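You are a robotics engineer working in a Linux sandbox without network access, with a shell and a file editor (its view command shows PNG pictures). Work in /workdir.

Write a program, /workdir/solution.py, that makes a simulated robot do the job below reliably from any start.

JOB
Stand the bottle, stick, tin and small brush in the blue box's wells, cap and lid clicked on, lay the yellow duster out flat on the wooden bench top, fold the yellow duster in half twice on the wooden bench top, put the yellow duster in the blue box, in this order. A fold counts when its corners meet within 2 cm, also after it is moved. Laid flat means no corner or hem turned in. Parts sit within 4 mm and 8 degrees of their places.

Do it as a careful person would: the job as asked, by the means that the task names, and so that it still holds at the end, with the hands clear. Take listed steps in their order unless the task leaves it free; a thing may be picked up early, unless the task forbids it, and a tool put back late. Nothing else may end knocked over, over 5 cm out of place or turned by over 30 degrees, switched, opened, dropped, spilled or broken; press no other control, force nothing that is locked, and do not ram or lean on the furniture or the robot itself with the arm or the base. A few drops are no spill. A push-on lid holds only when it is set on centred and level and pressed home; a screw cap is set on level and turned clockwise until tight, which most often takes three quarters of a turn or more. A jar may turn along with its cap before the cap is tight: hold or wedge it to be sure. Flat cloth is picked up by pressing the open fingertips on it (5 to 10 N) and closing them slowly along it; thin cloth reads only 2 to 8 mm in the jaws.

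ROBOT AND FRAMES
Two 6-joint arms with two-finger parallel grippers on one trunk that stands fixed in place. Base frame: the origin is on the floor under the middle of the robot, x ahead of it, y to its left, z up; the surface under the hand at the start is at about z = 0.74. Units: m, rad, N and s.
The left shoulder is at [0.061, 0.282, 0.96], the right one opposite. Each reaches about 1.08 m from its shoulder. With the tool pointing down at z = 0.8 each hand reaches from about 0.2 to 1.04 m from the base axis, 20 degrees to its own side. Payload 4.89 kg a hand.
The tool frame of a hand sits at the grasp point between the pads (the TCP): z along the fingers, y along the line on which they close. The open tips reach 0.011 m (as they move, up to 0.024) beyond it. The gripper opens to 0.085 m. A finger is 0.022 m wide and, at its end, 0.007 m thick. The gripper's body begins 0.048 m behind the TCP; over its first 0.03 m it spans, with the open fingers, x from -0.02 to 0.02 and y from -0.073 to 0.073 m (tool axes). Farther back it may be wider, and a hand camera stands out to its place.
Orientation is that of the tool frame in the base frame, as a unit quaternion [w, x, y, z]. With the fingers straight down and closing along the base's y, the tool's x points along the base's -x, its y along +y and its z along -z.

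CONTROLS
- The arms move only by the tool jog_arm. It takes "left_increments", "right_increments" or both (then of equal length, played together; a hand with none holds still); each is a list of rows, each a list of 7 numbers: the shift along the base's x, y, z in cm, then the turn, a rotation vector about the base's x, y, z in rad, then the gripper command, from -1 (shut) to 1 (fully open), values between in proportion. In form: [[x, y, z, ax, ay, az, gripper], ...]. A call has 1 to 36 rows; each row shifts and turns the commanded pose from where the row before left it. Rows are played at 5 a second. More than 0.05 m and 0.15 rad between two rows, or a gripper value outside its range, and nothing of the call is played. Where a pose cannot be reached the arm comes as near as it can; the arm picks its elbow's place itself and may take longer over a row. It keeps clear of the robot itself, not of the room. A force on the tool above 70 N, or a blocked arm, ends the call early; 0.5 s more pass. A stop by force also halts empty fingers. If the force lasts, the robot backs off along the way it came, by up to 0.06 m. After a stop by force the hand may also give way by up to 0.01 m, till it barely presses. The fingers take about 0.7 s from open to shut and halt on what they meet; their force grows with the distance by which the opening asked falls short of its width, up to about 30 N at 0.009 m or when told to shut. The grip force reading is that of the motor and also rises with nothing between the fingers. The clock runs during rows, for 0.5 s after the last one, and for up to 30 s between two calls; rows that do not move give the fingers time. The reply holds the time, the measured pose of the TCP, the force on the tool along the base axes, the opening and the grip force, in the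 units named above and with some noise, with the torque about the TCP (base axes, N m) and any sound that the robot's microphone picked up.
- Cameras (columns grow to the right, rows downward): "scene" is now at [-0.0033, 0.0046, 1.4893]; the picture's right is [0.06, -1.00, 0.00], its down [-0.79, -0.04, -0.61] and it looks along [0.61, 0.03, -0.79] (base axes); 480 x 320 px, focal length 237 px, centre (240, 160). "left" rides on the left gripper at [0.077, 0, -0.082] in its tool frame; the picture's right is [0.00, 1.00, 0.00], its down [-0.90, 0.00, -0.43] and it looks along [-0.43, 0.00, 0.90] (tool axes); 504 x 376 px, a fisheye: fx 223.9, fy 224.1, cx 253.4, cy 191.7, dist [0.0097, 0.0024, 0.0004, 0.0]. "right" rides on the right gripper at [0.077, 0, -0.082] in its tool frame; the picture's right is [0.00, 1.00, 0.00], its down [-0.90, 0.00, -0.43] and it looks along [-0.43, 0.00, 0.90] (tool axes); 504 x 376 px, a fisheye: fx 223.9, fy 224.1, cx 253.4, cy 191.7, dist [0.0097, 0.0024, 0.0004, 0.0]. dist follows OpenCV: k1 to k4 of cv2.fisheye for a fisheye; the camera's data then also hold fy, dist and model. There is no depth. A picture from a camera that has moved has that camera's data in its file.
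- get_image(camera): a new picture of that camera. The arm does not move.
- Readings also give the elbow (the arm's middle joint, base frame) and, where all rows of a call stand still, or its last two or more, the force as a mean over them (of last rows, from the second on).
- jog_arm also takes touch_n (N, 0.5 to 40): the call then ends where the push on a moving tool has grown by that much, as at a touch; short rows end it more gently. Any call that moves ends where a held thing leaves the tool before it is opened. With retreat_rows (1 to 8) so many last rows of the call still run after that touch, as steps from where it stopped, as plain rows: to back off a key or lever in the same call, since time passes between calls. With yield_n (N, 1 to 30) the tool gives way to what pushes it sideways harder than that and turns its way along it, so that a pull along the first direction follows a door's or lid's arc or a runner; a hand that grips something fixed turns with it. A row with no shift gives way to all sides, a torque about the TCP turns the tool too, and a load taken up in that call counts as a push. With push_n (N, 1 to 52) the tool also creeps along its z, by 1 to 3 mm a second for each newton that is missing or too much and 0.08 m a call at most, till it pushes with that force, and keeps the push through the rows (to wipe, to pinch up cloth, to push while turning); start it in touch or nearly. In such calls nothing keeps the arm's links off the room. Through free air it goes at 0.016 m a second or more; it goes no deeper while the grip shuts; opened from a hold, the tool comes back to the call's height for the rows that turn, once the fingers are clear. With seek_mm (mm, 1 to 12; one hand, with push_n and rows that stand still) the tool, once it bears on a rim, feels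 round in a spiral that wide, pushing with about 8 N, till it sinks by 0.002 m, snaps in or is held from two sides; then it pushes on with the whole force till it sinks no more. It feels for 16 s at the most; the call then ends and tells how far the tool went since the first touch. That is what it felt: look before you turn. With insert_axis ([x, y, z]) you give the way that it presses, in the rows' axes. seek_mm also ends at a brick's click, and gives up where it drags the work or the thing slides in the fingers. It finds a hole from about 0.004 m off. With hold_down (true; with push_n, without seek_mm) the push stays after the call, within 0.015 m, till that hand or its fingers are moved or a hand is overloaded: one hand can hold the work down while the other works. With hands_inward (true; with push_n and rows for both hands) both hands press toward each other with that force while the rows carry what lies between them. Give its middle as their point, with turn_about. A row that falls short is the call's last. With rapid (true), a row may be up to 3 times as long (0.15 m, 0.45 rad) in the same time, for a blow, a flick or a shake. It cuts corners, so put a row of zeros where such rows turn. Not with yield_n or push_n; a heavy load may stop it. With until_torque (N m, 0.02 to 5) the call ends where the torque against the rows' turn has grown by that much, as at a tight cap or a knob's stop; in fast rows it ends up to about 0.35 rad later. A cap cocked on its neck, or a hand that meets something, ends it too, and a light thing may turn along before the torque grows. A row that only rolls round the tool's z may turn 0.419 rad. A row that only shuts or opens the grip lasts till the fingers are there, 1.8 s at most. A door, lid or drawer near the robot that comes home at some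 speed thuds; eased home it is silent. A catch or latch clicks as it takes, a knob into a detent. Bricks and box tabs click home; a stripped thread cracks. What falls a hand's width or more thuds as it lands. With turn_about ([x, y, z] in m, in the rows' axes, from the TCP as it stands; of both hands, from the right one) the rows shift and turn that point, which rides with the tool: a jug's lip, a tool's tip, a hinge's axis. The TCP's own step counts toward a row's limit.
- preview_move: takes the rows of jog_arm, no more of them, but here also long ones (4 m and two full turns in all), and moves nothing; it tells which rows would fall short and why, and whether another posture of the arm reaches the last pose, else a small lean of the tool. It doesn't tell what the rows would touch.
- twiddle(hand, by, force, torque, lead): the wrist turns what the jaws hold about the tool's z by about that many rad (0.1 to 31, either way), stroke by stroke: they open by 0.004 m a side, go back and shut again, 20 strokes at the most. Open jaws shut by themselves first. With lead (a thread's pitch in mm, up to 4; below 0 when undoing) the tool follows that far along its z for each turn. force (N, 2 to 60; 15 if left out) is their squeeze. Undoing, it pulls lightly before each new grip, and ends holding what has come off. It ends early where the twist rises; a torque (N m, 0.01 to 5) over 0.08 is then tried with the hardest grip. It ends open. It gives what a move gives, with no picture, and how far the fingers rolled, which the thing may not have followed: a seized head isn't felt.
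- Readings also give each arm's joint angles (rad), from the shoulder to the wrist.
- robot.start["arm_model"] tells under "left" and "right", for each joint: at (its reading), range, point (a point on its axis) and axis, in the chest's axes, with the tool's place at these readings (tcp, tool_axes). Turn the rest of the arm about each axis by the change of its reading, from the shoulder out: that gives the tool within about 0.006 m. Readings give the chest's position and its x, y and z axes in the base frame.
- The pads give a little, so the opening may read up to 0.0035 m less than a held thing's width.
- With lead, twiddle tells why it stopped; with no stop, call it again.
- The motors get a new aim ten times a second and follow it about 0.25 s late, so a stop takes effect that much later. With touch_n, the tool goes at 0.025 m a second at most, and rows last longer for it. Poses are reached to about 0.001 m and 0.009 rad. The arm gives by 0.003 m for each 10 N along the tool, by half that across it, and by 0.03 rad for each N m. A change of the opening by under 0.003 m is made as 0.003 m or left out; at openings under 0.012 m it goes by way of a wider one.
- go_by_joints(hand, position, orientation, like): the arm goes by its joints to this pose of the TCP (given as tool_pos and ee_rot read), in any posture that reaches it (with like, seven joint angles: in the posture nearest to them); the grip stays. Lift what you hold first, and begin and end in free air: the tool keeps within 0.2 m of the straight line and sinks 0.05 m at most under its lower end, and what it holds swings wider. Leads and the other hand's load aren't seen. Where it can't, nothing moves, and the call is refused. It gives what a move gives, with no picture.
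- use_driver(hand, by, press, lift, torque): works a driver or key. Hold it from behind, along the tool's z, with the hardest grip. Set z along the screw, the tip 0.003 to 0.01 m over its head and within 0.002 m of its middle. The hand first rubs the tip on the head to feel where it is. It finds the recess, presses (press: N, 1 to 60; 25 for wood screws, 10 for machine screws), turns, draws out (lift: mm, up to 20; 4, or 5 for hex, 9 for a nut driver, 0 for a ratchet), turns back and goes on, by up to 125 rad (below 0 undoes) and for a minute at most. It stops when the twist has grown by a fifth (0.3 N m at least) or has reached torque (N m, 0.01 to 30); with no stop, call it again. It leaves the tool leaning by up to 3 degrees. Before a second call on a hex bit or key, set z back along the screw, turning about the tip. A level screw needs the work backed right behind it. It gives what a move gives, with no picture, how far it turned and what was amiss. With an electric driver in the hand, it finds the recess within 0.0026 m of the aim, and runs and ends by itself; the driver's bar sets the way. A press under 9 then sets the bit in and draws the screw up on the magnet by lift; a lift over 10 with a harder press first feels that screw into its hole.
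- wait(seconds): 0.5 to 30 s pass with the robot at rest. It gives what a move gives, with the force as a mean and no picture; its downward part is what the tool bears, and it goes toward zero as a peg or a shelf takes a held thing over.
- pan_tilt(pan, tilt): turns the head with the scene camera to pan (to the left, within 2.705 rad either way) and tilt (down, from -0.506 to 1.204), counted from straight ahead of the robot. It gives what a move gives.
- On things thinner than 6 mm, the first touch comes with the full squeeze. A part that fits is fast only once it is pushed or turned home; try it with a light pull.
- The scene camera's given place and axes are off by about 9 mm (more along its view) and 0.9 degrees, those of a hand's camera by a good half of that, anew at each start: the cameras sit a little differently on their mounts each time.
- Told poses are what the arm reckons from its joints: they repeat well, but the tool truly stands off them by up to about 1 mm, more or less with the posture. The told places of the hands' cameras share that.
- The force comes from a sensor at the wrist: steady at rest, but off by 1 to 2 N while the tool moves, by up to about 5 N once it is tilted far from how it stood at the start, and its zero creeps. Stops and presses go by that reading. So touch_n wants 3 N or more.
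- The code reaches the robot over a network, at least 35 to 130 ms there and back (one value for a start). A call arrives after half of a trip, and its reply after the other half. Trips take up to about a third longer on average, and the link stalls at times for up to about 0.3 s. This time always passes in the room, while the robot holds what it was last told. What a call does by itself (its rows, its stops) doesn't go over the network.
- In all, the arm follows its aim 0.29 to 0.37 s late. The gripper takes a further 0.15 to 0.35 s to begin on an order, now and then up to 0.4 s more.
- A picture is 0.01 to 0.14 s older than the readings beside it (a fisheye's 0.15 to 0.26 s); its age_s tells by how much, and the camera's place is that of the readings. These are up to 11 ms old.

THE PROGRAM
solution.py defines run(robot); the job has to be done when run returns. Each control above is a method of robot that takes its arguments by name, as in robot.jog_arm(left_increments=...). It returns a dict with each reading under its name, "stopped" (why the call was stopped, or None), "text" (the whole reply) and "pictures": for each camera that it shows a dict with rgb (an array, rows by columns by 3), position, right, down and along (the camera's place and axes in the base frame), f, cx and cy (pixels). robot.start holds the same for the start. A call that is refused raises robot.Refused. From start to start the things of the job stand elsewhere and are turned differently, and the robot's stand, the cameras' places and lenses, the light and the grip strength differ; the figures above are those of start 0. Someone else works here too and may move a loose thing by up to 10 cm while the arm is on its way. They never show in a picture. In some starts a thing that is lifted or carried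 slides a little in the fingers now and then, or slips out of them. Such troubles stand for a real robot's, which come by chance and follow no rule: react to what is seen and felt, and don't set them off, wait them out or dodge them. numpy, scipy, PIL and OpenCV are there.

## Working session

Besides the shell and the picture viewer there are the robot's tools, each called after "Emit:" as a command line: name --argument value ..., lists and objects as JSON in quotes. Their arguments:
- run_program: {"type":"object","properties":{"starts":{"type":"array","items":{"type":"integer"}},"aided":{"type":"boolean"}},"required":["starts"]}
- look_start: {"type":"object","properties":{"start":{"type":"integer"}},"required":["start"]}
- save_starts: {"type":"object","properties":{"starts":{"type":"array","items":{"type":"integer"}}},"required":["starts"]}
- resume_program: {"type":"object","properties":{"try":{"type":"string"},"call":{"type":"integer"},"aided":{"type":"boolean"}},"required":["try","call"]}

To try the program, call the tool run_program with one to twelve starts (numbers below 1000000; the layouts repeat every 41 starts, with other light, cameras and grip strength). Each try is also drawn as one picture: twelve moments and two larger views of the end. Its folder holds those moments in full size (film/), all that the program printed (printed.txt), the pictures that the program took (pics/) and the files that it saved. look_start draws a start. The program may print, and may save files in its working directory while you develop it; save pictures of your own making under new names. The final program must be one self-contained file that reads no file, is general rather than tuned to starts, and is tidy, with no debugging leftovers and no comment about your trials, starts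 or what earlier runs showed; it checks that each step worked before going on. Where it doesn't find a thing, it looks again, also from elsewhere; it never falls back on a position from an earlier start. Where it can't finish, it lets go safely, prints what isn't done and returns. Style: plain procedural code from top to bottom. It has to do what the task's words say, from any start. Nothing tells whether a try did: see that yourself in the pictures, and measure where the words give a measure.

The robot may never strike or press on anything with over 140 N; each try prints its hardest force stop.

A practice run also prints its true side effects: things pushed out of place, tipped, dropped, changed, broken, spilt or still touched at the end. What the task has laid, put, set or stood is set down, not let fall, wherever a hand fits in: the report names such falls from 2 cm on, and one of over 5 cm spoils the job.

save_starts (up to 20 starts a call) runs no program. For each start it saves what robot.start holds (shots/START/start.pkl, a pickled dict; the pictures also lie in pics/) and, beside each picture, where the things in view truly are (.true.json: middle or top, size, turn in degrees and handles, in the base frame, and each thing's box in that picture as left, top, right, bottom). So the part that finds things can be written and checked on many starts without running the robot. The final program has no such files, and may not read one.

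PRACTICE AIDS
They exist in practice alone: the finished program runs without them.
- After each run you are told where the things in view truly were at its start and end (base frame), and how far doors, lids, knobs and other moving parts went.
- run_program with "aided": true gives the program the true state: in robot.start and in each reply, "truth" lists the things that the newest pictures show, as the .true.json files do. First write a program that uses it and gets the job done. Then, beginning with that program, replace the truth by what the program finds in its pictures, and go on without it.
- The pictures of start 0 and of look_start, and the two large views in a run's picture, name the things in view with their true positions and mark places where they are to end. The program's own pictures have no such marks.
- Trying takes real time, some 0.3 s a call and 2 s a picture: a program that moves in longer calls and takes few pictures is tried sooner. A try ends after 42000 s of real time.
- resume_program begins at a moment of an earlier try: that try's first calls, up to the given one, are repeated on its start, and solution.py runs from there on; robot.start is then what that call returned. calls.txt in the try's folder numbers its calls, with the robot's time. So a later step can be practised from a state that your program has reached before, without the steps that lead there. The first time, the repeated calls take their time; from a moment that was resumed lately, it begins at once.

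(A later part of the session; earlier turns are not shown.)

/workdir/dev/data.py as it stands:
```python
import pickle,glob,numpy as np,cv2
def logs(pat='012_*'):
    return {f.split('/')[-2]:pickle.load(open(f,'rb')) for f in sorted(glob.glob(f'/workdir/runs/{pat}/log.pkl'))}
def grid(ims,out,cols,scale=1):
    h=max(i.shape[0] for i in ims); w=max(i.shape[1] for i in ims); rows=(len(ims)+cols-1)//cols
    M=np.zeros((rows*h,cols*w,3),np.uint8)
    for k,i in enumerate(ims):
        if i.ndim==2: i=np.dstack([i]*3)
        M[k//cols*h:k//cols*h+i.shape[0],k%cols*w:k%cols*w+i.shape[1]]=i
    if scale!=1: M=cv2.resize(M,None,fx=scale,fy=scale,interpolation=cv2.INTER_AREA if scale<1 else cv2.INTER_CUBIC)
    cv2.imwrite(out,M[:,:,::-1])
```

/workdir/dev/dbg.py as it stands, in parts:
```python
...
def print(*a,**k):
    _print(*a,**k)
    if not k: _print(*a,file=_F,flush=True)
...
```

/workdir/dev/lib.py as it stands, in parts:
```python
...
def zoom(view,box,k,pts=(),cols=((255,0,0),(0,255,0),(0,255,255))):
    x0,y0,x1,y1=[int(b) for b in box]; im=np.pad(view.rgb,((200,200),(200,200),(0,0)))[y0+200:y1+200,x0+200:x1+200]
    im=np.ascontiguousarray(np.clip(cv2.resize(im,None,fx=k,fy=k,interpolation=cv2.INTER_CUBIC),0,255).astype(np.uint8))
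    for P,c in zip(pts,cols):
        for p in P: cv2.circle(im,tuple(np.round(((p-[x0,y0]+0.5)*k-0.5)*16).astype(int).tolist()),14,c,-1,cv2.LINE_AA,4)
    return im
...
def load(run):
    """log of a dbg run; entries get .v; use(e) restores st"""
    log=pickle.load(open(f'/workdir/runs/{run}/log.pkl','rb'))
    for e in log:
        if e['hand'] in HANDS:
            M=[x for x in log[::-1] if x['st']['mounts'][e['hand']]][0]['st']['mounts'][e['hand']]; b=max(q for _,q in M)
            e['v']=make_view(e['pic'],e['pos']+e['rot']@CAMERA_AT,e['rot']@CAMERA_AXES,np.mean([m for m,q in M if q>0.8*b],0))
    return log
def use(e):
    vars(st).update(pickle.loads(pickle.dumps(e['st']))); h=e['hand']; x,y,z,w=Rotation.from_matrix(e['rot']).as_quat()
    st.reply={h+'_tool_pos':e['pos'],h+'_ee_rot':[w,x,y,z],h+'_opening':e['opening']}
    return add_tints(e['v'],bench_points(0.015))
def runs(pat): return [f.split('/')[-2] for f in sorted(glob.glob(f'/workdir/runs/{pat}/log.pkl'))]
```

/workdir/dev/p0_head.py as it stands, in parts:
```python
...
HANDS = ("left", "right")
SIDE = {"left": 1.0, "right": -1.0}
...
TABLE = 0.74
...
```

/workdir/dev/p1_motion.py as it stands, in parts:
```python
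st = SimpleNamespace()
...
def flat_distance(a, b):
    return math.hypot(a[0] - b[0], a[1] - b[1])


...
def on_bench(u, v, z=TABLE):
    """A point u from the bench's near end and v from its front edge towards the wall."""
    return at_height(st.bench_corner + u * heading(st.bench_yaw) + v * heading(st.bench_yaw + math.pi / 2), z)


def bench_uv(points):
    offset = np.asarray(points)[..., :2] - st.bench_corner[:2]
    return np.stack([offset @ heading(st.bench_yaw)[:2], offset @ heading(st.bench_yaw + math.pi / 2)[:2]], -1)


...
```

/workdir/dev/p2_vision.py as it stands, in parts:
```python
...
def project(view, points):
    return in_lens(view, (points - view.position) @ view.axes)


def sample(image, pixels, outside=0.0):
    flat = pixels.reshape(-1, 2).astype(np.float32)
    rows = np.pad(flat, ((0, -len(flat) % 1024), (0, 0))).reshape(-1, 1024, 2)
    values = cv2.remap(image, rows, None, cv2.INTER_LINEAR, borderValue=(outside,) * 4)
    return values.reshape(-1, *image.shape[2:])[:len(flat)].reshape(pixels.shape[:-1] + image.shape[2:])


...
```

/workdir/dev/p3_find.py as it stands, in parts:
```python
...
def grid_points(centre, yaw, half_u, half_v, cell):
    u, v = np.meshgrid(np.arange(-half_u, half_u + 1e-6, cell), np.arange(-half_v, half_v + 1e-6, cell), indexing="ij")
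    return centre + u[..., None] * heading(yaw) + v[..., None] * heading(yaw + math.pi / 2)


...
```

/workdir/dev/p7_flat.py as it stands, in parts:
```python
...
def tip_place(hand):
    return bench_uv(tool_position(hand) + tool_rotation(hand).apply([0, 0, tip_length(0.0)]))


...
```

```bash
cd /workdir/dev && python3 - <<'E'
from lib import *
log=load('047_start2')
for i,e in enumerate(log):
    t=e['truth'].get('seam brush')
    if i>12: print(i,e['call'],e['tag'],e['hand'],np.round(t['centre'],3),{k:v for k,v in t.items() if k in('yaw','tilt','size','tipped')}, 'est',[np.round(x,3) for x in e['st']['places'].get('brush',[])], e.get('opening'))
print(t)
E
sed -n '96,104p;130,137p' ../runs/047_start2/calls.txt | cut -c1-200
```

```text
13 71 take/pack_part left [ 0.83 -0.19  0.76] {'size': [0.055, 0.027, 0.034], 'yaw': 104.0, 'tilt': 0} est [array([ 0.83, -0.18,  0.74]), np.float64(1.745)] 0.0605
14 79 set_in/pack_part left [ 0.83 -0.19  0.76] {'size': [0.055, 0.027, 0.034], 'yaw': 104.0, 'tilt': 0} est [array([ 0.83, -0.18,  0.74]), np.float64(1.745)] 0.0477
15 88 check_seated/pack_part left [ 0.83 -0.19  0.76] {'size': [0.055, 0.027, 0.034], 'yaw': 104.0, 'tilt': 0} est [array([ 0.83, -0.18,  0.74]), np.float64(1.745)] 0.0851
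16 92 take/pack_part right [ 0.83 -0.19  0.76] {'size': [0.055, 0.027, 0.034], 'yaw': 104.0, 'tilt': 0} est [array([ 0.83, -0.18,  0.74]), np.float64(1.745)] 0.0392
17 95 take/pack_part right [ 0.83 -0.19  0.76] {'size': [0.055, 0.027, 0.034], 'yaw': 104.0, 'tilt': 0} est [array([ 0.83, -0.19,  0.74]), np.float64(1.802)] 0.0392
18 108 look_round/survey/pack_part right [ 0.85 -0.18  0.75] {'size': [0.055, 0.027, 0.034], 'yaw': 116.0, 'tilt': 90} est [array([ 0.83, -0.19,  0.74]), np.float64(1.804)] 0.0851
19 112 look_round/survey/pack_part left [ 0.85 -0.18  0.75] {'size': [0.055, 0.027, 0.034], 'yaw': 116.0, 'tilt': 90} est [array([ 0.83, -0.19,  0.74]), np.float64(1.804)] 0.0851
20 115 look_round/survey/pack_part left [ 0.85 -0.18  0.75] {'size': [0.055, 0.027, 0.034], 'yaw': 116.0, 'tilt': 90} est [array([ 0.83, -0.19,  0.74]), np.float64(1.804)] 0.0851
21 118 look_round/survey/pack_part left [ 0.85 -0.18  0.75] {'size': [0.055, 0.027, 0.034], 'yaw': 116.0, 'tilt': 90} est [array([ 0.83, -0.19,  0.74]), np.float64(1.804)] 0.0851
22 122 take/pack_part right [ 0.85 -0.18  0.75] {'size': [0.055, 0.027, 0.034], 'yaw': 116.0, 'tilt': 90} est [array([ 0.85, -0.17,  0.74]), np.float64(1.92)] 0.0397
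23 125 take/pack_part right [ 0.85 -0.18  0.75] {'size': [0.055, 0.027, 0.034], 'yaw': 116.0, 'tilt': 90} est [array([ 0.85, -0.17,  0.74]), np.float64(2.004)] 0.0397
24 128 take/pack_part right [ 0.85 -0.18  0.75] {'size': [0.055, 0.027, 0.034], 'yaw': 116.0, 'tilt': 90} est [array([ 0.85, -0.18,  0.74]), np.float64(2.245)] 0.0397
25 131 take/pack_part right [ 0.85 -0.18  0.75] {'size': [0.055, 0.027, 0.034], 'yaw': 116.0, 'tilt': 90} est [array([ 0.85, -0.18,  0.74]), np.float64(1.996)] 0.0397
26 140 look_round/survey/pack_part right [ 0.86 -0.18  0.75] {'size': [0.055, 0.027, 0.034], 'yaw': 115.0, 'tilt': 90} est [array([ 0.85, -0.17,  0.74]), np.float64(1.997)] 0.0848
27 144 look_round/survey/pack_part left [ 0.86 -0.18  0.75] {'size': [0.055, 0.027, 0.034], 'yaw': 115.0, 'tilt': 90} est [array([ 0.85, -0.17,  0.74]), np.float64(1.997)] 0.0851
28 147 look_round/survey/pack_part left [ 0.86 -0.18  0.75] {'size': [0.055, 0.027, 0.034], 'yaw': 115.0, 'tilt': 90} est [array([ 0.85, -0.17,  0.74]), np.float64(1.997)] 0.0851
29 150 look_round/survey/pack_part left [ 0.86 -0.18  0.75] {'size': [0.055, 0.027, 0.034], 'yaw': 115.0, 'tilt': 90} est [array([ 0.85, -0.17,  0.74]), np.float64(1.997)] 0.0851
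30 154 take/pack_part right [ 0.86 -0.18  0.75] {'size': [0.055, 0.027, 0.034], 'yaw': 115.0, 'tilt': 90} est [array([ 0.86, -0.17,  0.74]), np.float64(1.92)] 0.0387
31 157 take/pack_part right [ 0.86 -0.18  0.75] {'size': [0.055, 0.027, 0.034], 'yaw': 115.0, 'tilt': 90} est [array([ 0.86, -0.17,  0.74]), np.float64(1.972)] 0.0387
32 168 look_round/survey/pack_part right [ 0.85 -0.18  0.75] {'size': [0.055, 0.027, 0.034], 'yaw': 114.0, 'tilt': 90} est [array([ 0.86, -0.17,  0.74]), np.float64(1.989)] 0.0848
33 172 look_round/survey/pack_part left [ 0.85 -0.18  0.75] {'size': [0.055, 0.027, 0.034], 'yaw': 114.0, 'tilt': 90} est [array([ 0.86, -0.17,  0.74]), np.float64(1.989)] 0.0851
34 175 look_round/survey/pack_part left [ 0.85 -0.18  0.75] {'size': [0.055, 0.027, 0.034], 'yaw': 114.0, 'tilt': 90} est [array([ 0.86, -0.17,  0.74]), np.float64(1.989)] 0.0851
35 178 look_round/survey/pack_part left [ 0.85 -0.18  0.75] {'size': [0.055, 0.027, 0.034], 'yaw': 114.0, 'tilt': 90} est [array([ 0.86, -0.17,  0.74]), np.float64(1.989)] 0.0851
36 182 take/pack_part right [ 0.85 -0.18  0.75] {'size': [0.055, 0.027, 0.034], 'yaw': 114.0, 'tilt': 90} est [array([ 0.86, -0.17,  0.74]), np.float64(1.92)] 0.0387
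37 185 take/pack_part right [ 0.85 -0.18  0.75] {'size': [0.055, 0.027, 0.034], 'yaw': 114.0, 'tilt': 90} est [array([ 0.86, -0.17,  0.74]), np.float64(1.979)] 0.0387
38 197 look_round/survey/pack_part right [ 0.86 -0.18  0.75] {'size': [0.055, 0.027, 0.034], 'yaw': 111.0, 'tilt': 90} est [array([ 0.86, -0.17,  0.74]), np.float64(1.98)] 0.0851
39 201 look_round/survey/pack_part left [ 0.86 -0.18  0.75] {'size': [0.055, 0.027, 0.034], 'yaw': 111.0, 'tilt': 90} est [array([ 0.86, -0.17,  0.74]), np.float64(1.98)] 0.0851
40 204 look_round/survey/pack_part left [ 0.86 -0.18  0.75] {'size': [0.055, 0.027, 0.034], 'yaw': 111.0, 'tilt': 90} est [array([ 0.86, -0.17,  0.74]), np.float64(1.98)] 0.0851
41 207 look_round/survey/pack_part left [ 0.86 -0.18  0.75] {'size': [0.055, 0.027, 0.034], 'yaw': 111.0, 'tilt': 90} est [array([ 0.86, -0.17,  0.74]), np.float64(1.98)] 0.0851
42 211 take/pack_part right [ 0.86 -0.18  0.75] {'size': [0.055, 0.027, 0.034], 'yaw': 111.0, 'tilt': 90} est [array([ 0.86, -0.17,  0.74]), np.float64(1.92)] 0.0392
43 214 take/pack_part right [ 0.86 -0.18  0.75] {'size': [0.055, 0.027, 0.034], 'yaw': 111.0, 'tilt': 90} est [array([ 0.86, -0.17,  0.74]), np.float64(1.922)] 0.0392
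44 221 look_round/survey/pack_part right [ 0.86 -0.18  0.75] {'size': [0.055, 0.027, 0.034], 'yaw': 111.0, 'tilt': 90} est [array([ 0.86, -0.17,  0.74]), np.float64(1.918)] 0.0851
45 225 look_round/survey/pack_part left [ 0.86 -0.18  0.75] {'size': [0.055, 0.027, 0.034], 'yaw': 111.0, 'tilt': 90} est [array([ 0.86, -0.17,  0.74]), np.float64(1.918)] 0.0851
46 228 look_round/survey/pack_part left [ 0.86 -0.18  0.75] {'size': [0.055, 0.027, 0.034], 'yaw': 111.0, 'tilt': 90} est [array([ 0.86, -0.17,  0.74]), np.float64(1.918)] 0.0851
47 231 look_round/survey/pack_part left [ 0.86 -0.18  0.75] {'size': [0.055, 0.027, 0.034], 'yaw': 111.0, 'tilt': 90} est [array([ 0.86, -0.17,  0.74]), np.float64(1.918)] 0.0851
48 235 take/pack_part right [ 0.86 -0.18  0.75] {'size': [0.055, 0.027, 0.034], 'yaw': 111.0, 'tilt': 90} est [array([ 0.86, -0.17,  0.74]), np.float64(1.92)] 0.0392
49 238 take/pack_part right [ 0.86 -0.18  0.75] {'size': [0.055, 0.027, 0.034], 'yaw': 111.0, 'tilt': 90} est [array([ 0.86, -0.17,  0.74]), np.float64(1.924)] 0.0392
{'name': 'seam brush', 'centre': [0.858, -0.182, 0.753], 'size': [0.055, 0.027, 0.034], 'yaw': 111.0, 'tilt': 90, 'foot_top_z': [0.74, 0.767]}
96 175.3 s jog_arm
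97 176.3 s jog_arm
98 177.2 s jog_arm
99 179.6 s jog_arm
100 180.5 s jog_arm
101 182.1 s jog_arm
102 183.9 s jog_arm
103 185.8 s jog_arm
104 187.2 s jog_arm
130 239.4 s jog_arm
131 239.5 s get_image
132 240.9 s jog_arm
133 243.3 s jog_arm
134 244.2 s jog_arm
135 245.2 s jog_arm
136 247.4 s jog_arm
137 249.0 s jog_arm
```

```bash
cd /workdir/dev && python3 - <<'E'
from lib import *
import glob,re,os
n=0
for d in sorted(glob.glob('../runs/0*_start*')):
    r=os.path.basename(d)
    if int(r[:3])<20 or not os.path.exists(d+'/printed.txt') or not os.path.exists(d+'/log.pkl'): continue
    txt=open(d+'/printed.txt').read(); n+=1
    ms=list(re.finditer(r'\[(\d+)\] STOP stopped in row (\d+) \((\w+) hand\): the held thing left.*\n(.*)',txt))
    if not ms: continue
    log=load(r)
    for m in ms:
        c=int(m[1]); nxt=[e for e in log if e['call']>c][:3]; prv=[e for e in log if e['call']<c][-1]
        name=m[4].split(':')[0]
        TN={'bottle':'cleaner bottle','stick':'filler stick','tin':'wax tin','brush':'seam brush','cap':'bottle cap','lid':'tin lid'}
        if name in TN and nxt and TN[name] in nxt[-1]['truth']:
            a,b=prv['truth'][TN[name]],nxt[-1]['truth'][TN[name]]
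            print(r,c,'row',m[2],m[3],name,prv['tag'][:8],'moved %.0f'%(1000*flat_distance(a['centre'],b['centre'])),'tilt',b.get('tilt'),'z',b['centre'][2])
        else: print(r,c,'row',m[2],m[4][:50])
print(n)
E
```

```text
040_start20 23 row 1   [138] heard: snap
044_start2 237 row 10 duster: the duster is not to be seen
044_start39 102 row 10   [102] heard: thud
044_start39 129 row 2 right brush take/pac moved 13 tilt 90 z 0.753
044_start40 214 row 23 duster: stopped in row 23 (left hand): the held th
044_start40 238 row 25 duster: stopped in row 25 (left hand): the held th
044_start5 208 row 10 duster: stopped in row 10 (right hand): the held t
046_start3 204 row 6 duster: it slipped out of the fingers
046_start32 314 row 5 duster: it slipped out of the fingers
046_start40 206 row 18 duster: it slipped out of the fingers
047_start1 171 row 6 left lid take/pac moved 3 tilt 0 z 0.745
047_start2 103 row 5 right brush take/pac moved 18 tilt 90 z 0.753
047_start2 136 row 1 right brush take/pac moved 10 tilt 90 z 0.753
047_start2 243 row 1 brush: it slipped out of the fingers
047_start26 217 row 5 duster: it slipped out of the fingers
047_start32 237 row 5 duster: it slipped out of the fingers
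047_start39 49 row 6 right stick take/pac moved 1 tilt 0 z 0.769
047_start39 252 row 5 duster: it slipped out of the fingers
72
```

```bash
cd /workdir/dev && cat p2_vision.py p3_find.py lib.py
```

```text
# ---------------------------------------------------------------- pictures

def make_view(picture, position, axes, mount):
    """A picture with its camera's data, corrected for how the camera sits on its mount."""
    return SimpleNamespace(
        rgb=np.asarray(picture["rgb"], np.float32), position=position + axes @ mount[:3],
        axes=axes @ Rotation.from_rotvec(mount[3:]).as_matrix(), dist=picture.get("dist"),
        focal=np.array([picture["f"], picture.get("fy", picture["f"])]),
        centre=np.array([picture["cx"], picture["cy"]]))


def in_lens(view, local):
    """Pixels of points given in the camera's own axes."""
    across = np.hypot(local[..., 0], local[..., 1]) + 1e-12
    if view.dist is None:
        scale = 1 / np.maximum(local[..., 2], 1e-3)
    else:
        angle = np.arctan2(across, local[..., 2])
        scale = angle * np.polyval([*view.dist[::-1], 1.0], angle ** 2) / across
    return view.centre + view.focal * local[..., :2] * scale[..., None]


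def project(view, points):
    return in_lens(view, (points - view.position) @ view.axes)


def sample(image, pixels, outside=0.0):
    flat = pixels.reshape(-1, 2).astype(np.float32)
    rows = np.pad(flat, ((0, -len(flat) % 1024), (0, 0))).reshape(-1, 1024, 2)
    values = cv2.remap(image, rows, None, cv2.INTER_LINEAR, borderValue=(outside,) * 4)
    return values.reshape(-1, *image.shape[2:])[:len(flat)].reshape(pixels.shape[:-1] + image.shape[2:])


def edge_profiles(image, pixels, normals, reach):
    """Offsets along the normals, and how fast the image changes at each of them."""
    offsets = np.arange(-reach - 2, reach + 2.01, 0.25)
    line = pixels[:, None] + offsets[:, None] * normals[:, None]
    tangents = (normals[:, ::-1] * [1, -1])[:, None]
    values = np.mean([sample(image, line + side * tangents) for side in (-1.0, 0.0, 1.0)], 0)
    return offsets[8:-8], gaussian_filter1d(values, 3.0, axis=1, order=1)[:, 8:-8] * 4


def search_outline(image, outline, guess, spans, rising):
    """The numbers, each within its span of the guess, that lay the outline on the clearest edges."""
    pixels, normals = outline(guess)
    moves = np.array([outline(guess + nudge)[0] - pixels for nudge in np.diag(spans) / 100]) * 100
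    counts = np.minimum(np.round(np.linalg.norm(moves, axis=2).mean(1) / 1.5), 14).astype(int)
    tries = np.stack(np.meshgrid(*[np.arange(-n, n + 1) / max(n, 1) for n in counts]), -1).reshape(-1, len(guess))
    tried = pixels + np.tensordot(tries, moves, 1)
    light = cv2.GaussianBlur(np.log(image + 8), (0, 0), 1.0)
    change = sample(light, tried + 1.5 * normals) - sample(light, tried - 1.5 * normals)
    clearness = np.tanh(3 * (change.mean(2) if rising else np.linalg.norm(change, axis=2))).mean(1)
    return guess + tries[np.argmax(clearness)] * spans


def fit_outline(image, outline, guess, spans, spread, rising=False):
    """Fit the numbers of outline(numbers) -> (pixels, outward normals) to the image's edges.

    Returns the numbers and the share of the outline under which an edge was found.
    """
    spread = np.add(spread, 1e-5)
    numbers = guess = search_outline(image, outline, np.array(guess, float), np.array(spans, float), rising)
    for reach in (5, 3, 2, 1.5):
        pixels, normals = outline(numbers)
        offsets, slopes = edge_profiles(image, pixels, normals, reach)
        strength = np.maximum(slopes.mean(2), 0) if rising else np.linalg.norm(slopes, axis=2)
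        peak = np.clip(np.argmax(strength * np.exp(-0.3 * (offsets / reach) ** 2), 1), 1, len(offsets) - 2)
        before, at, after = (strength[np.arange(len(peak)), peak + k] for k in (-1, 0, 1))
        found = offsets[peak] + 0.125 * (after - before) / np.maximum(2 * at - before - after, 1e-6)
        weight = np.minimum(at / (np.median(at) + 1e-6), 1.0) * (at > np.maximum(before, after))
        jacobian = np.array([np.sum((outline(numbers + nudge)[0] - pixels) * normals, 1)
                             for nudge in np.diag(spread) / 100]).T * 100
        step = np.zeros(len(numbers))
        for tolerance in np.array([1.0, 0.6, 0.4, 0.25, 0.2, 0.2]) * reach:
            trust = weight / (tolerance ** 2 + (found - jacobian @ step) ** 2)
            step = np.linalg.solve(jacobian.T @ (trust[:, None] * jacobian) + np.eye(len(step)),
                                   jacobian.T @ (trust * found) + (guess - numbers) / spread)
        numbers = numbers + step * spread
    return numbers, float(np.mean((np.abs(found - jacobian @ step) < 0.9) & (weight > 0.15)))


def in_picture(to_pixels, points, tangents, outward):
    """Pixels of outline points and the outline's outward normals there."""
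    pixels = to_pixels(points)
    normals = (to_pixels(points + 1e-4 * tangents) - pixels)[..., ::-1] * [1, -1]
    side = np.sign(np.sum(normals * (to_pixels(points + 1e-4 * outward) - pixels), -1))
    return pixels, normals * (side / (np.linalg.norm(normals, axis=-1) + 1e-12))[..., None]


def straight_edges(edges, count):
    """Points, tangents and outward directions along edges given as (start, end, outward)."""
    start, end, outward = (np.repeat(np.array(column, float), count, 0) for column in zip(*edges))
    share = np.tile(np.linspace(0.12, 0.88, count), len(edges))[:, None]
    return start + share * (end - start), (end - start) / np.linalg.norm(end - start, axis=1)[:, None], outward


def rim(size, z=0.0, count=32):
    """Points, tangents and outward directions round a level circle (radius) or rectangle (half sides)."""
    if np.ndim(size):
        x, y = size
        return straight_edges([((s * x, -y, z), (s * x, y, z), (s, 0, 0)) for s in (-1, 1)]
                              + [((-x, s * y, z), (x, s * y, z), (0, s, 0)) for s in (-1, 1)], count // 4)
    outward = np.array([heading((k + 0.5) * 2 * math.pi / count) for k in range(count)])
    return size * outward + z * UP, np.cross(UP, outward), outward


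def joined(*outlines):
    return tuple(np.concatenate(column) for column in zip(*outlines))


def gripper_outline():
    """The edges of the open pads and of the palm that a hand's camera sees, in that camera's axes."""
    near, far, tip, middle, back = 0.01054, -0.00834, 0.0081, -0.01, -0.0281
    edges = []
    for side in (-1, 1):
        inner, outer, palm = side * 0.04156, side * 0.0496, side * 0.01495
        edges += [((near, inner, tip), (near, outer, tip), (1, 0, 1)),
                  ((near, inner, tip), (far, inner, tip), (0, -side, 1)),
                  ((far, inner, tip), (far, inner, middle), (0, -side, 0)),
                  ((far, inner, middle), (far, inner, back), (0, -side, 0)),
                  ((far, inner, back), (far, (inner + outer) / 2, back), (-1, 0, -1)),
                  ((near, outer, tip), (near, outer, 0.0), (0, side, 0)),
                  ((0.0121, palm, -0.0497), (0.0121, palm / 2, -0.0497), (0, 0, 1)),
                  ((0.0121, palm, -0.0497), (0.0121, palm, -0.0517), (0, side, 0))]
    points, tangents, outward = straight_edges(edges, 6)
    return (points - CAMERA_AT) @ CAMERA_AXES, tangents @ CAMERA_AXES, outward @ CAMERA_AXES


def find_mount(view):
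    """How a hand's camera sits on its mount, from where it shows the open gripper; and how well that fits."""
    edges = gripper_outline()

    def outline(mount):
        turn = Rotation.from_rotvec(mount[3:]).as_matrix()
        return in_picture(lambda points: in_lens(view, (points - mount[:3]) @ turn), *edges)

    return fit_outline(view.rgb, outline, np.zeros(6), [0.011] * 3 + [0] * 3, [0.005] * 3 + [0.007] * 3, rising=True)


# ---------------------------------------------------------------- finding things

def tints(rgb):
    """Per pixel, the logs of red over green, of green over blue and of the brightness."""
    light = np.log(rgb + 8)
    return np.stack([light[..., 0] - light[..., 1], light[..., 1] - light[..., 2], light.mean(-1)], -1)


def add_tints(view, wood_points):
    """Give the view its tints as they differ from the wood's; NaN where the gripper or lens rim hides the scene."""
    tint = tints(cv2.GaussianBlur(view.rgb, (0, 0), 1.0))
    seen = sample(tint, project(view, wood_points), np.nan).reshape(-1, 3)
    wood = np.array([0.16, 0.29, np.percentile(tint[..., 2], 70)])
    for tolerance in (0.16, 0.1, 0.07):
        close = np.linalg.norm((seen - wood) * [1, 1, 0.15], axis=1) < tolerance
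        if close.sum() > 30:
            wood = np.median(seen[close], 0)
    view.tint = (tint - wood).astype(np.float32)
    dark = cv2.connectedComponents(np.uint8(view.tint[..., 2] < -0.95))[1]
    border = np.unique(np.r_[dark[0], dark[-1], dark[:, 0], dark[:, -1]])
    view.tint[cv2.dilate(np.uint8(np.isin(dark, border[border > 0])), np.ones((5, 5))) > 0] = np.nan
    return view


def likeness(view, colour):
    return np.exp(-0.5 * np.sum(((view.tint - colour[0]) / colour[1]) ** 2, -1) ** 2).astype(np.float32)


def grid_points(centre, yaw, half_u, half_v, cell):
    u, v = np.meshgrid(np.arange(-half_u, half_u + 1e-6, cell), np.arange(-half_v, half_v + 1e-6, cell), indexing="ij")
    return centre + u[..., None] * heading(yaw) + v[..., None] * heading(yaw + math.pi / 2)


def placed(points, places, yaws):
    """The points of a thing, for each of its places and yaws."""
    cos, sin = np.cos(yaws)[..., None], np.sin(yaws)[..., None]
    x, y, z = points.T
    return places[..., None, :] + np.stack([cos * x - sin * y, sin * x + cos * y, z + 0 * cos], -1)


def pattern_scores(views, pattern, places, yaw):
    """How well the views show a pattern of (colour, points, weight) at each place; with no yaw it faces each camera."""
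    scores = 0.0
    for colour, points, weight in pattern:
        values = []
        for view in views:
            to_camera = view.position - places
            yaws = np.arctan2(to_camera[..., 1], to_camera[..., 0]) if yaw is None else np.array(yaw)
            values.append(sample(likeness(view, colour), project(view, placed(points, places, yaws)), np.nan))
        values = np.concatenate(values, -1)
        scores += weight * np.nansum(values, -1) / (np.isfinite(values).sum(-1) + 0.25 * len(points))
    return scores


def best_place(views, pattern, places, yaws):
    """The place and yaw at which the pattern fits best, and its score."""
    scores = np.array([pattern_scores(views, pattern, places, yaw) for yaw in yaws])
    turn, index = np.unravel_index(np.argmax(scores), scores.shape)
    return places[index], yaws[turn], float(scores[turn, index])


def places_showing(views, colour, places, z):
    """Those of the places at which some view shows this colour at height z above them."""
    places = places.reshape(-1, 3)
    shown = np.any([sample(likeness(view, colour), project(view, places + z * UP)) > 0.3 for view in views], 0)
    return places[shown] if shown.any() else places[:1]


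def silhouette(tiers, eye, count=32):
    """The outline of a part, in its own axes, as seen from the eye."""
    pieces = []
    for size, low, high in tiers:
        points, tangents, outward = rim(size, high, count)
        points[np.sum(outward * (eye - points), 1) > 0, 2] = low
        pieces.append((points, tangents, outward))
        if high > low and not np.ndim(size) and math.hypot(eye[0], eye[1]) > 1.5 * size:
            sides = [heading(bearing(eye) + s * math.acos(size / math.hypot(eye[0], eye[1]))) for s in (-1, 1)]
            pieces.append(straight_edges([(size * s + low * UP, size * s + high * UP, s) for s in sides], count // 6))
    edges = joined(*pieces)
    for size, _, high in tiers[1:]:
        share = (high - edges[0][:, 2:]) / (eye[2] - edges[0][:, 2:])
        shown = (share[:, 0] <= 0) | (np.hypot(*(edges[0] + share * (eye - edges[0]))[:, :2].T) > size + 0.001)
        edges = [column[shown] for column in edges]
    return edges


def part_pattern(part):
    """The part's colour within its patch and none of it round about."""
    size, low, high = part.patch
    points, _, outward = silhouette([part.patch], np.array([0.3, 0.0, 0.3]), 12)
    middle = (low + high) / 2 * UP
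    inside = np.r_[points - 0.002 * outward, middle + (points - middle) * 0.5]
    outside = np.r_[points + 0.003 * outward, points + 0.009 * outward]
    pattern = [(part.colour, inside, 1.0), (part.colour, outside, -1.5)]
    if part is PARTS["tin"]:
        pattern += [(BROWN, rim(0.024, 0.018, 12)[0][[0, 1, -2, -1]], 0.4), (YELLOW, outside, -0.5)]
    return pattern


def box_pattern():
    floor = grid_points(np.array([-0.04, 0.0, 0.005]), 0.0, 0.08, 0.08, 0.04).reshape(-1, 3)
    foam = grid_points(np.array([WELL_LINE, 0.0, FOAM]), 0.0, 0.02, 0.1, 0.04).reshape(-1, 3)
    return [(BLUE, floor, 1.0), (BLUE, foam, -0.5), (GREY_FOAM, foam, 0.5),
            (BLUE, rim(np.add(BOX, 0.012), 0.02, 24)[0], -1.0), (WOOD, rim(np.subtract(BOX, 0.01), 0.02, 24)[0], -1.0)]


def bench_outline():
    """The near end and the front edge of the bench top, from the corner between them."""
    return straight_edges([((0, 0, 0), (0, BENCH_WIDTH, 0), (-1, 0, 0)), ((0, 0, 0), (0.8, 0, 0), (0, -1, 0))], 24)


def fit_level(view, edges, place, yaw, spans, rising=False):
    """Fit the place and yaw of a thing that stands level; also returns how well it fits."""
    def outline(numbers):
        turn = Rotation.from_euler("z", numbers[2]).as_matrix()
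        return in_picture(lambda points: project(view, at_height(numbers, place[2]) + points @ turn.T), *edges)

    numbers, quality = fit_outline(view.rgb, outline, [place[0], place[1], yaw], spans, [0.005, 0.005, 0.02], rising)
    return at_height(numbers, place[2]), numbers[2], quality


def find_box(views, places):
    """Set the middle of the box and the yaw of its end with the wells; tells whether the views show it."""
    places = places_showing(views, BLUE, places, 0.005)
    place, yaw, score = best_place(views, box_pattern(), places, np.arange(36) * math.pi / 18)
    near = grid_points(place, yaw, 0.02, 0.02, 0.004).reshape(-1, 3)
    place, yaw, score = best_place(views, box_pattern(), near, yaw + np.arange(-0.15, 0.16, 0.025))
    if score > 0.5:
        st.box, st.box_yaw = place, yaw
    return score > 0.5


def find_bench(views, near, yaw, span):
    """Set the bench top's near front corner and its yaw, searching within span of a first guess."""
    points, _, outward = bench_outline()
    gap = span / 12
    pattern = [(WOOD, points - gap * outward / 2, 1.0), (WOOD, points + gap * outward / 2, -1.0),
               (WOOD, points + 3 * gap * outward, -1.0)]
    places = grid_points(near, yaw, span, span, span / 24).reshape(-1, 3)
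    corner, yaw, score = best_place(views, pattern, places, yaw + np.linspace(-0.8, 0.8, 17) * span)
    view = min(views, key=lambda view: np.linalg.norm(view.position - corner))
    st.bench_corner, st.bench_yaw, _ = fit_level(view, bench_outline(), corner, yaw, [gap, gap, gap])
    return score > 0.3


def bench_points(cell):
    """A grid over the part of the bench top that the hands can reach."""
    return grid_points(on_bench(0.33, BENCH_WIDTH / 2), st.bench_yaw, 0.325, BENCH_WIDTH / 2 - 0.005, cell)


def in_box(u, v, z):
    return st.box + u * heading(st.box_yaw) + v * heading(st.box_yaw + math.pi / 2) + z * UP


def seat(name):
    """Where the foot of a part belongs."""
    part = PARTS[name]
    if part.well:
        return in_box(WELL_LINE, part.well[0], WELL_FLOOR)
    return seat(part.closes[0]) + part.closes[1] * UP


def on_ground(points):
    """The points, set on what lies under them: the bench top, the box's floor or its foam."""
    u, v = ((points - st.box) @ heading(st.box_yaw + turn) for turn in (0, math.pi / 2))
    height = np.where((np.abs(u) < BOX[0]) & (np.abs(v) < BOX[1]), np.where(u > FOAM_EDGE, FOAM, 0.004), 0.0)
    return points * [1, 1, 0] + (TABLE + height)[..., None] * UP


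def move_box(view, edges, spans, rising):
    place, yaw, quality = fit_level(view, edges, st.box, st.box_yaw, spans, rising)
    if quality > 0.25:
        st.box, st.box_yaw = place, yaw
    return quality > 0.25


def fit_box(view):
    """Correct the box's place from its rim and the edge of its foam; tells whether they fitted."""
    foam = straight_edges([((FOAM_EDGE, -0.11, FOAM), (FOAM_EDGE, 0.11, FOAM), (-1, 0, 0))], 12)
    return move_box(view, joined(rim(BOX, 0.032, 48), foam), [0.02, 0.02, 0.06], False)


def fit_wells(view):
    """Correct the box's place from its empty wells; tells whether they fitted."""
    wells = [(rim(part.well[1], FOAM), part.well[0]) for name, part in PARTS.items() if part.well and name not in st.done]
    edges = joined(*[(points + [WELL_LINE, v, 0], *rest) for (points, *rest), v in wells])
    return move_box(view, edges, [0.007, 0.007, 0.02], True)


def fit_part(view, name, place, rotation, spans, hidden=0.0):
    """Fit a part's place and rotation to its edges, leaving out what is below the height hidden."""
    part = PARTS[name]
    edges = silhouette(part.tiers, rotation.inv().apply(view.position - place))
    edges = [column[edges[0][:, 2] >= hidden] for column in edges]
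    middle = (part.height - part.depth) * UP

    def moved(numbers):
        turned = rotation * Rotation.from_rotvec(numbers[3:])
        return place + rotation.apply(middle + numbers[:3]) - turned.apply(middle), turned

    def outline(numbers):
        foot, turned = moved(numbers)
        return in_picture(lambda points: project(view, foot + turned.apply(points)), *edges)

    image = view.rgb
    if name == "brush":
        image = cv2.GaussianBlur(100 * ((image[..., [1, 1, 1]] + 8) / (image[..., :1] + 8)) ** 3, (0, 0), 1.0)
    numbers, quality = fit_outline(image, outline, np.zeros(6), spans, np.divide(spans, 3), name == "brush")
    return (*moved(numbers), quality)


def find_part(views, name, places):
    """The best of these places for the part, its yaw there and the score."""
    part = PARTS[name]
    places = places_showing(views, part.colour, places, part.patch[2] - 0.004)
    yaws = np.arange(18) * math.pi / 18 if name == "brush" else [None]
    place, yaw, score = best_place(views, part_pattern(part), places, yaws)
    return place, yaw or 0.0, score


def measure_part(view, name, near, hidden=0.0):
    """The place and yaw of a part that stands close to near, or None if the view does not show it."""
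    place, yaw, score = find_part([view], name, grid_points(near, 0.0, 0.024, 0.024, 0.0015))
    place, rotation, quality = fit_part(view, name, place, Rotation.from_euler("z", yaw),
                                        [0.012, 0.012, 0, 0, 0, 0.2 * (name == "brush")], hidden)
    return (place, bearing(rotation.apply([1, 0, 0]))) if score > 0.15 and score + quality > 0.5 else None
import glob,pickle,sys
for f in sorted(glob.glob('/workdir/dev/p[0-9]*.py')): exec(compile(open(f).read(),f,'exec'))
from data import logs,grid
np.set_printoptions(suppress=True,linewidth=170,precision=2)
st.mount={c:np.zeros(6) for c in ('left','right','scene')}
def start(s): return pickle.load(open(f'/workdir/shots/{s}/start.pkl','rb'))
def zoom(view,box,k,pts=(),cols=((255,0,0),(0,255,0),(0,255,255))):
    x0,y0,x1,y1=[int(b) for b in box]; im=np.pad(view.rgb,((200,200),(200,200),(0,0)))[y0+200:y1+200,x0+200:x1+200]
    im=np.ascontiguousarray(np.clip(cv2.resize(im,None,fx=k,fy=k,interpolation=cv2.INTER_CUBIC),0,255).astype(np.uint8))
    for P,c in zip(pts,cols):
        for p in P: cv2.circle(im,tuple(np.round(((p-[x0,y0]+0.5)*k-0.5)*16).astype(int).tolist()),14,c,-1,cv2.LINE_AA,4)
    return im
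BIAS=np.zeros(6)
def views(log):
    """entries get .v (calibrated view)"""
    M={}
    for h in HANDS:
        es=[e for e in log if e.get('hand')==h and e['opening']>0.084][:2]
        if es: M[h]=np.mean([find_mount(make_view(e['pic'],np.zeros(3),np.eye(3),np.zeros(6)))[0] for e in es],0)+BIAS
    for e in log:
        p=e['pic']
        if e.get('hand') in HANDS: e['v']=make_view(p,e['pos']+e['rot']@CAMERA_AT,e['rot']@CAMERA_AXES,M[e['hand']])
        else: e['v']=make_view(p,np.array(p['position']),np.array([p['right'],p['down'],p['along']]).T,np.zeros(6))
    return log
def setbench(T):
    b=T['wooden bench top']; st.bench_yaw=a=math.radians(b['yaw'])
    st.bench_corner=np.array(b['top'])-0.75*heading(a)-0.40*heading(a+math.pi/2)
def vlogs():
    import os
    if not os.path.exists('/tmp/vlogs.pkl'): pickle.dump({k:views(l) for k,l in logs().items()},open('/tmp/vlogs.pkl','wb'))
    return pickle.load(open('/tmp/vlogs.pkl','rb'))
TN={'bottle':'cleaner bottle','stick':'filler stick','tin':'wax tin','brush':'seam brush','cap':'bottle cap','lid':'tin lid'}
def bench_pts(cell=0.02): return grid_points(on_bench(0.35,0.39),st.bench_yaw,0.345,0.38,cell)
def load(run):
    """log of a dbg run; entries get .v; use(e) restores st"""
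    log=pickle.load(open(f'/workdir/runs/{run}/log.pkl','rb'))
    for e in log:
        if e['hand'] in HANDS:
            M=[x for x in log[::-1] if x['st']['mounts'][e['hand']]][0]['st']['mounts'][e['hand']]; b=max(q for _,q in M)
            e['v']=make_view(e['pic'],e['pos']+e['rot']@CAMERA_AT,e['rot']@CAMERA_AXES,np.mean([m for m,q in M if q>0.8*b],0))
    return log
def use(e):
    vars(st).update(pickle.loads(pickle.dumps(e['st']))); h=e['hand']; x,y,z,w=Rotation.from_matrix(e['rot']).as_quat()
    st.reply={h+'_tool_pos':e['pos'],h+'_ee_rot':[w,x,y,z],h+'_opening':e['opening']}
    return add_tints(e['v'],bench_points(0.015))
def runs(pat): return [f.split('/')[-2] for f in sorted(glob.glob(f'/workdir/runs/{pat}/log.pkl'))]
```

```bash
cd /workdir/dev && python3 - <<'E'
from lib import *
ims=[]
def crop(e,name,k=None):
    v=e['v']; c=np.array(e['truth'][TN[name]]['centre']); p=project(v,c); d=np.linalg.norm(v.position-c); h=int(0.06/d*224)
    im=cv2.resize(zoom(v,(p[0]-h,p[1]-h,p[0]+h,p[1]+h),2),(240,240),interpolation=cv2.INTER_AREA); ims.append(im)
log=load('047_start2')
for i in (16,18,19,22,23,25): crop(log[i],'brush')
log=load('044_start39'); es=[e for e in log if e['hand'] in HANDS and e['truth'].get('seam brush',{}).get('tilt')==90]
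for e in es[:2]+es[4:5]: crop(e,'brush')
for r in ('047_start2','047_start10','047_start39'):
    log=load(r)
    for name in ('bottle','stick','cap'):
        es=[e for e in log if e['hand'] in HANDS and name in e['st']['places'] and name not in e['st']['done'] and TN[name] in e['fresh'] and 'set_in' not in e['tag']]
        es.sort(key=lambda e:abs(np.linalg.norm(e['v'].position-e['truth'][TN[name]]['centre'])-0.12)); crop(es[0],name)
cv2.imwrite('/tmp/m.png',np.vstack([np.hstack(ims[k:k+6]) for k in range(0,18,6)])[...,::-1])
E
```

```text
(no output)
```

View /tmp/m.png

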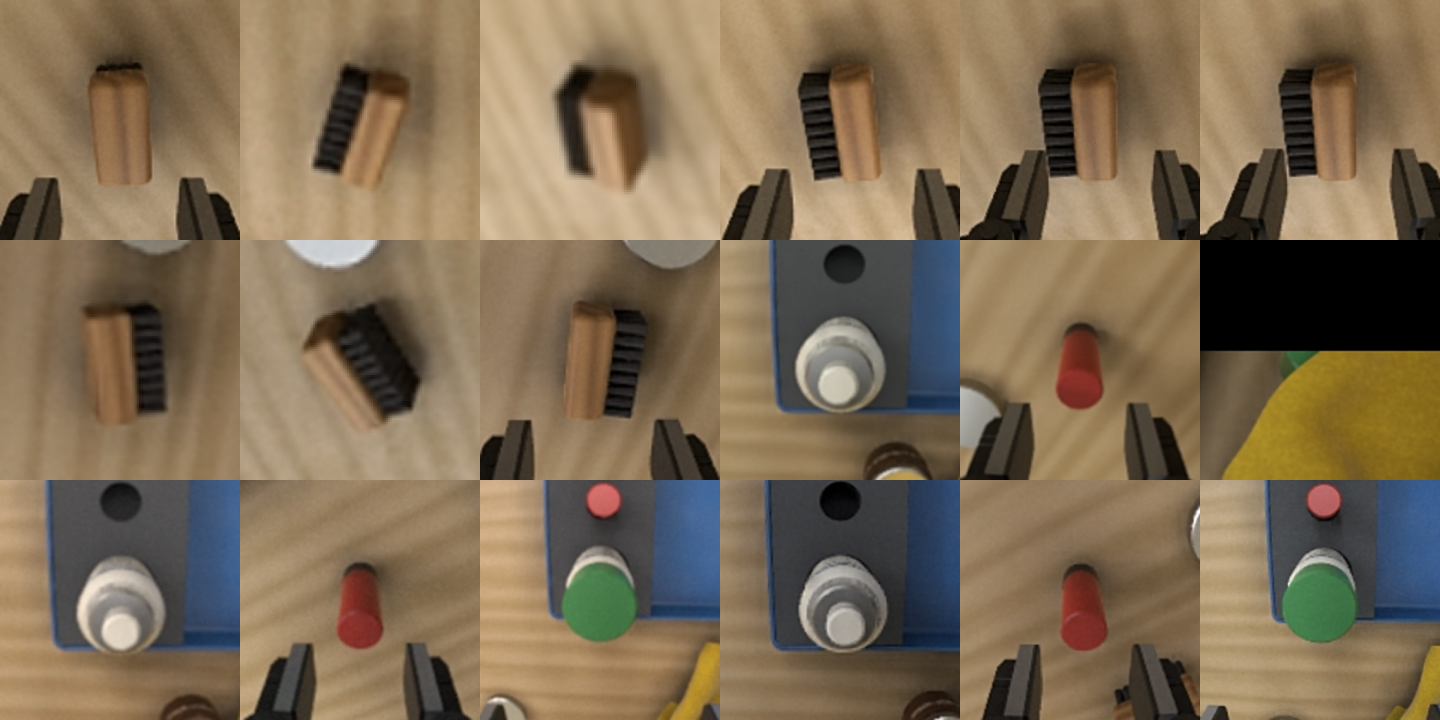

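```bash
cd /workdir/dev && cat > t18.py <<'E'
from lib import *
def see_corner(hand,view,guess):
    points = grid_points(on_bench(*guess, TABLE + 0.002), st.bench_yaw, 0.025, 0.025, 0.0005)
    tint = sample(view.tint, project(view, points), np.nan)
    places = bench_uv(points[(tint[..., 1] > 0.27) & (tint[..., 0] > -0.2)]) * [1, SIDE[hand]]
    places = places[places[:, 0] > tip_place(hand)[0] + 0.006]
    return (np.percentile(places, 98, axis=0) * [1, SIDE[hand]] if len(places)>100 else guess), len(places)
for r in runs(sys.argv[1]+'*'):
    log=load(r); out=''
    for e in log:
        if e['tag'].startswith('g/fold') or ('fold' in e['tag'] and e['tag'].startswith('_cs')):
            h=e['hand']
            if h not in HANDS: continue
            v=use(e); t=tip_place(h)
            if t[0]<0.1: continue
            C=np.array([[*bench_uv(np.array(c)),c[2]-TABLE] for c in e['truth']['yellow duster']['own_corners']])
            far=C[(C[:,2]<0.0125)&(abs(C[:,1]-t[1])<0.06)]
            if not len(far): continue
            true=np.array([far[:,0].max(),SIDE[h]*(SIDE[h]*far[:,1]).max()])
            c,n=see_corner(h,v,true+[0.006,-0.005]); out+=' %s%d %s n%d z%.0f|'%(h[0],len(far),np.round(1000*(c-true)*[1,SIDE[h]]).astype(int),n,1000*far[:,2].max())
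    print(r[9:],out)
E
python3 t18.py 047; cd ../runs; for s in 0 1 3 10 13 18 26 32 39 40; do echo -n "$s: "; awk '/pre-release_edge/ {f=1} f&&/shape_of/ {printf "%s x %s gap %s | ", $6,$7,$11; f=0}' 047_start$s/say.txt; echo; done
```

```text
0  l1 [2 2] n1062 z1| r1 [0 0] n1626 z4| l2 [-1  1] n2198 z2|
1  l1 [0 0] n1469 z1| r1 [-1  1] n1637 z1| l2 [1 0] n2474 z1|
10  l1 [ 2 -2] n2306 z1| r1 [ 2 -1] n1746 z2| l2 [1 1] n2064 z2|
13  l1 [-1  1] n1450 z1| r1 [-1  0] n1271 z1| l2 [0 1] n2402 z5|
18  l1 [ 3 -4] n1517 z9| r1 [0 0] n1553 z6| l2 [-1 -1] n1590 z9|
2 
26  l1 [ 0 -2] n1525 z5| r1 [1 0] n1666 z1| l2 [0 0] n2401 z7|
3  l1 [0 2] n1143 z1| r1 [ 1 -1] n1236 z6| l2 [ 1 -1] n2351 z1|
32  l1 [ 0 -1] n848 z5| r1 [1 1] n1470 z1| l2 [ 3 -2] n1910 z1|
39  l1 [2 0] n1299 z3| r1 [0 1] n1444 z1|
40  l1 [0 0] n1838 z1| r1 [2 1] n1618 z3| l2 [-1  2] n2422 z2|
5  l1 [0 1] n948 z1| r1 [2 2] n1838 z1|
0: 155 x 312 gap 9 | 158 x 158 gap 7 | 157 x 160 gap 4 | 
1: 155 x 313 gap 5 | 158 x 159 gap 7 | 157 x 158 gap 7 | 
3: 155 x 310 gap 7 | 155 x 160 gap 8 | 158 x 156 gap 7 | 
10: 154 x 312 gap 7 | 158 x 160 gap 14 | 161 x 156 gap 7 | 
13: 155 x 313 gap 5 | 156 x 160 gap 10 | 163 x 161 gap 16 | 
18: 153 x 310 gap 7 | 162 x 161 gap 10 | 159 x 167 gap 18 | 
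26: 154 x 313 gap 7 | 155 x 160 gap 6 | 
32: 154 x 317 gap 7 | 155 x 161 gap 9 | 159 x 155 gap 7 | 
39: 155 x 311 gap 8 | 
40: 156 x 312 gap 8 | 159 x 161 gap 7 | 163 x 156 gap 7 | 
```

```bash
cd /workdir/runs; for s in 26 32 39; do echo == $s; grep -B4 -A12 "duster: it slipped" 047_start$s/say.txt | grep -v shape_of | cut -c1-130; done; for s in 0 1 3 10 13 18 40; do echo -n "$s: "; grep -c "pinch" 047_start$s/say.txt | tr '\n' ' '; grep -m1 shape_of 047_start$s/say.txt | cut -d' ' -f2 | tr '\n' ' '; grep -m1 clamp_edge 047_start$s/say.txt | cut -d' ' -f2; done
```

```text
== 26
[207 390s p29] pinch left 297 514 2.94 op 0.0016
[212 407s p30] see_duster  223 582 16 | 253 358 1 | 238 513 1 | 8 692 17 open 0.5
[216 417s p30] pinch right 160 408 2.98 op 0.006
  [217] STOP stopped in row 5 (right hand): the held thing left the tool; the commanded pose is now the
duster: it slipped out of the fingers
[226 438s p31] see_duster  162 634 12 | 206 418 1 | 180 575 1 | 318 651 1 open 0.34
[230 450s p31] pinch left 106 469 0.72 op 0.0029
[235 464s p32] see_duster  153 582 2 | 65 610 1 | 101 596 2 | 228 570 1 open 0.25
[243 487s p32] pinch left 191 513 2.91 op 0.0016
[248 504s p33] see_duster  172 575 11 | 206 407 12 | 242 455 1 | 86 648 1 open 0.3
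[256 524s p33] pinch left 181 449 2.07 op 0.0096
[261 540s p34] see_duster  110 518 15 | 1 695 56 | 108 451 3 | 340 568 17 open 0.43
[265 550s p34] pinch right 233 559 -2.76 op 0.0039
[268 556s p35] lift_and_stretch 0.256 63 316 193 | -67 486 304 | 96 295 156 | 190 242 203 open 0.23
[275 569s p36] see_duster  238 483 1 | 136 678 56 | 233 437 7 | 336 443 1 open 0.3
[279 578s p36] pinch right 253 473 1.89 op 0.0016
== 32
[225 420s p36] lift_and_stretch 0.275 197 255 193 | 56 364 52 | -47 468 278 | 75 357 151 open 0.15
[232 434s p37] see_duster  347 401 1 | 91 409 4 | 157 661 28 | 200 470 1 open 0.56
[236 444s p37] pinch right 129 425 1.35 op 0.0055
  [237] STOP stopped in row 5 (right hand): the held thing left the tool; the commanded pose is now the
duster: it slipped out of the fingers
[246 465s p38] see_duster  318 521 1 | 48 579 3 | 333 631 1 | 136 636 10 open 0.36
[250 481s p38] pinch left 312 642 -2.45 op 0.0028
[256 502s p39] see_duster  335 476 1 | 93 486 3 | 4 707 17 | 128 567 10 open 0.42
[260 512s p39] pinch right 230 489 -2.97 op 0.0021
[263 518s p40] lift_and_stretch 0.293 167 199 206 | 78 302 147 | -68 509 261 | 52 403 103 open 0.16
[270 532s p41] see_duster  402 383 7 | 222 411 7 | 137 702 12 | 105 458 1 open 0.51
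[274 542s p41] pinch right 143 475 1.4 op 0.0021
[277 548s p42] lift_and_stretch 0.208 374 427 43 | 337 445 155 | 350 650 297 | 312 393 295 open 0.13
[285 570s p43] see_duster  247 375 2 | 150 432 7 | -15 598 -81 | 1 393 -62 open 0.53
[293 584s p44] see_duster  335 434 5 | 253 487 6 | -9 627 0 | 27 415 1 open 0.66
== 39
[240 466s p36] lift_and_stretch 0.334 74 377 88 | 177 189 207 | 90 323 149 | -88 510 277 open 0.22
[247 478s p37] see_duster  113 436 7 | 408 413 8 | 166 436 2 | 113 703 27 open 0.48
[251 488s p37] pinch right 146 458 1.5 op 0.0048
  [252] STOP stopped in row 5 (right hand): the held thing left the tool; the commanded pose is now the
duster: it slipped out of the fingers
[261 508s p38] see_duster  68 576 31 | 347 474 7 | 104 560 2 | 310 649 1 open 0.31
[265 528s p38] pinch left 296 627 -2.6 op 0.0036
[270 546s p39] see_duster  217 554 8 | 279 451 4 | 148 495 1 | -0 673 32 open 0.41
[278 568s p39] pinch left 258 468 2.51 op 0.002
[283 585s p40] see_duster  204 506 1 | 5 697 41 | 187 486 1 | 311 415 1 open 0.58
[287 595s p40] pinch right 208 440 -3.08 op 0.002
[290 601s p41] lift_and_stretch 0.329 99 389 90 | -81 514 290 | 85 319 134 | 186 203 221 open 0.22
[297 614s p42] see_duster  147 440 1 | 120 708 41 | 166 427 6 | 355 435 18 open 0.41
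[301 623s p42] pinch right 179 462 1.64 op 0.0064
[304 628s p43] lift_and_stretch 0.230 324 377 288 | 328 661 328 | 323 365 308 | 339 376 47 open 0.14
[312 647s p44] see_duster  -3 387 -62 | -52 630 -6 | -18 377 -45 | 237 364 10 open 0.38
0: 8 360s 649s
1: 3 382s 516s
3: 7 391s 674s
10: 4 315s 504s
13: 4 298s 481s
18: 10 390s 741s
40: 6 337s 570s
```

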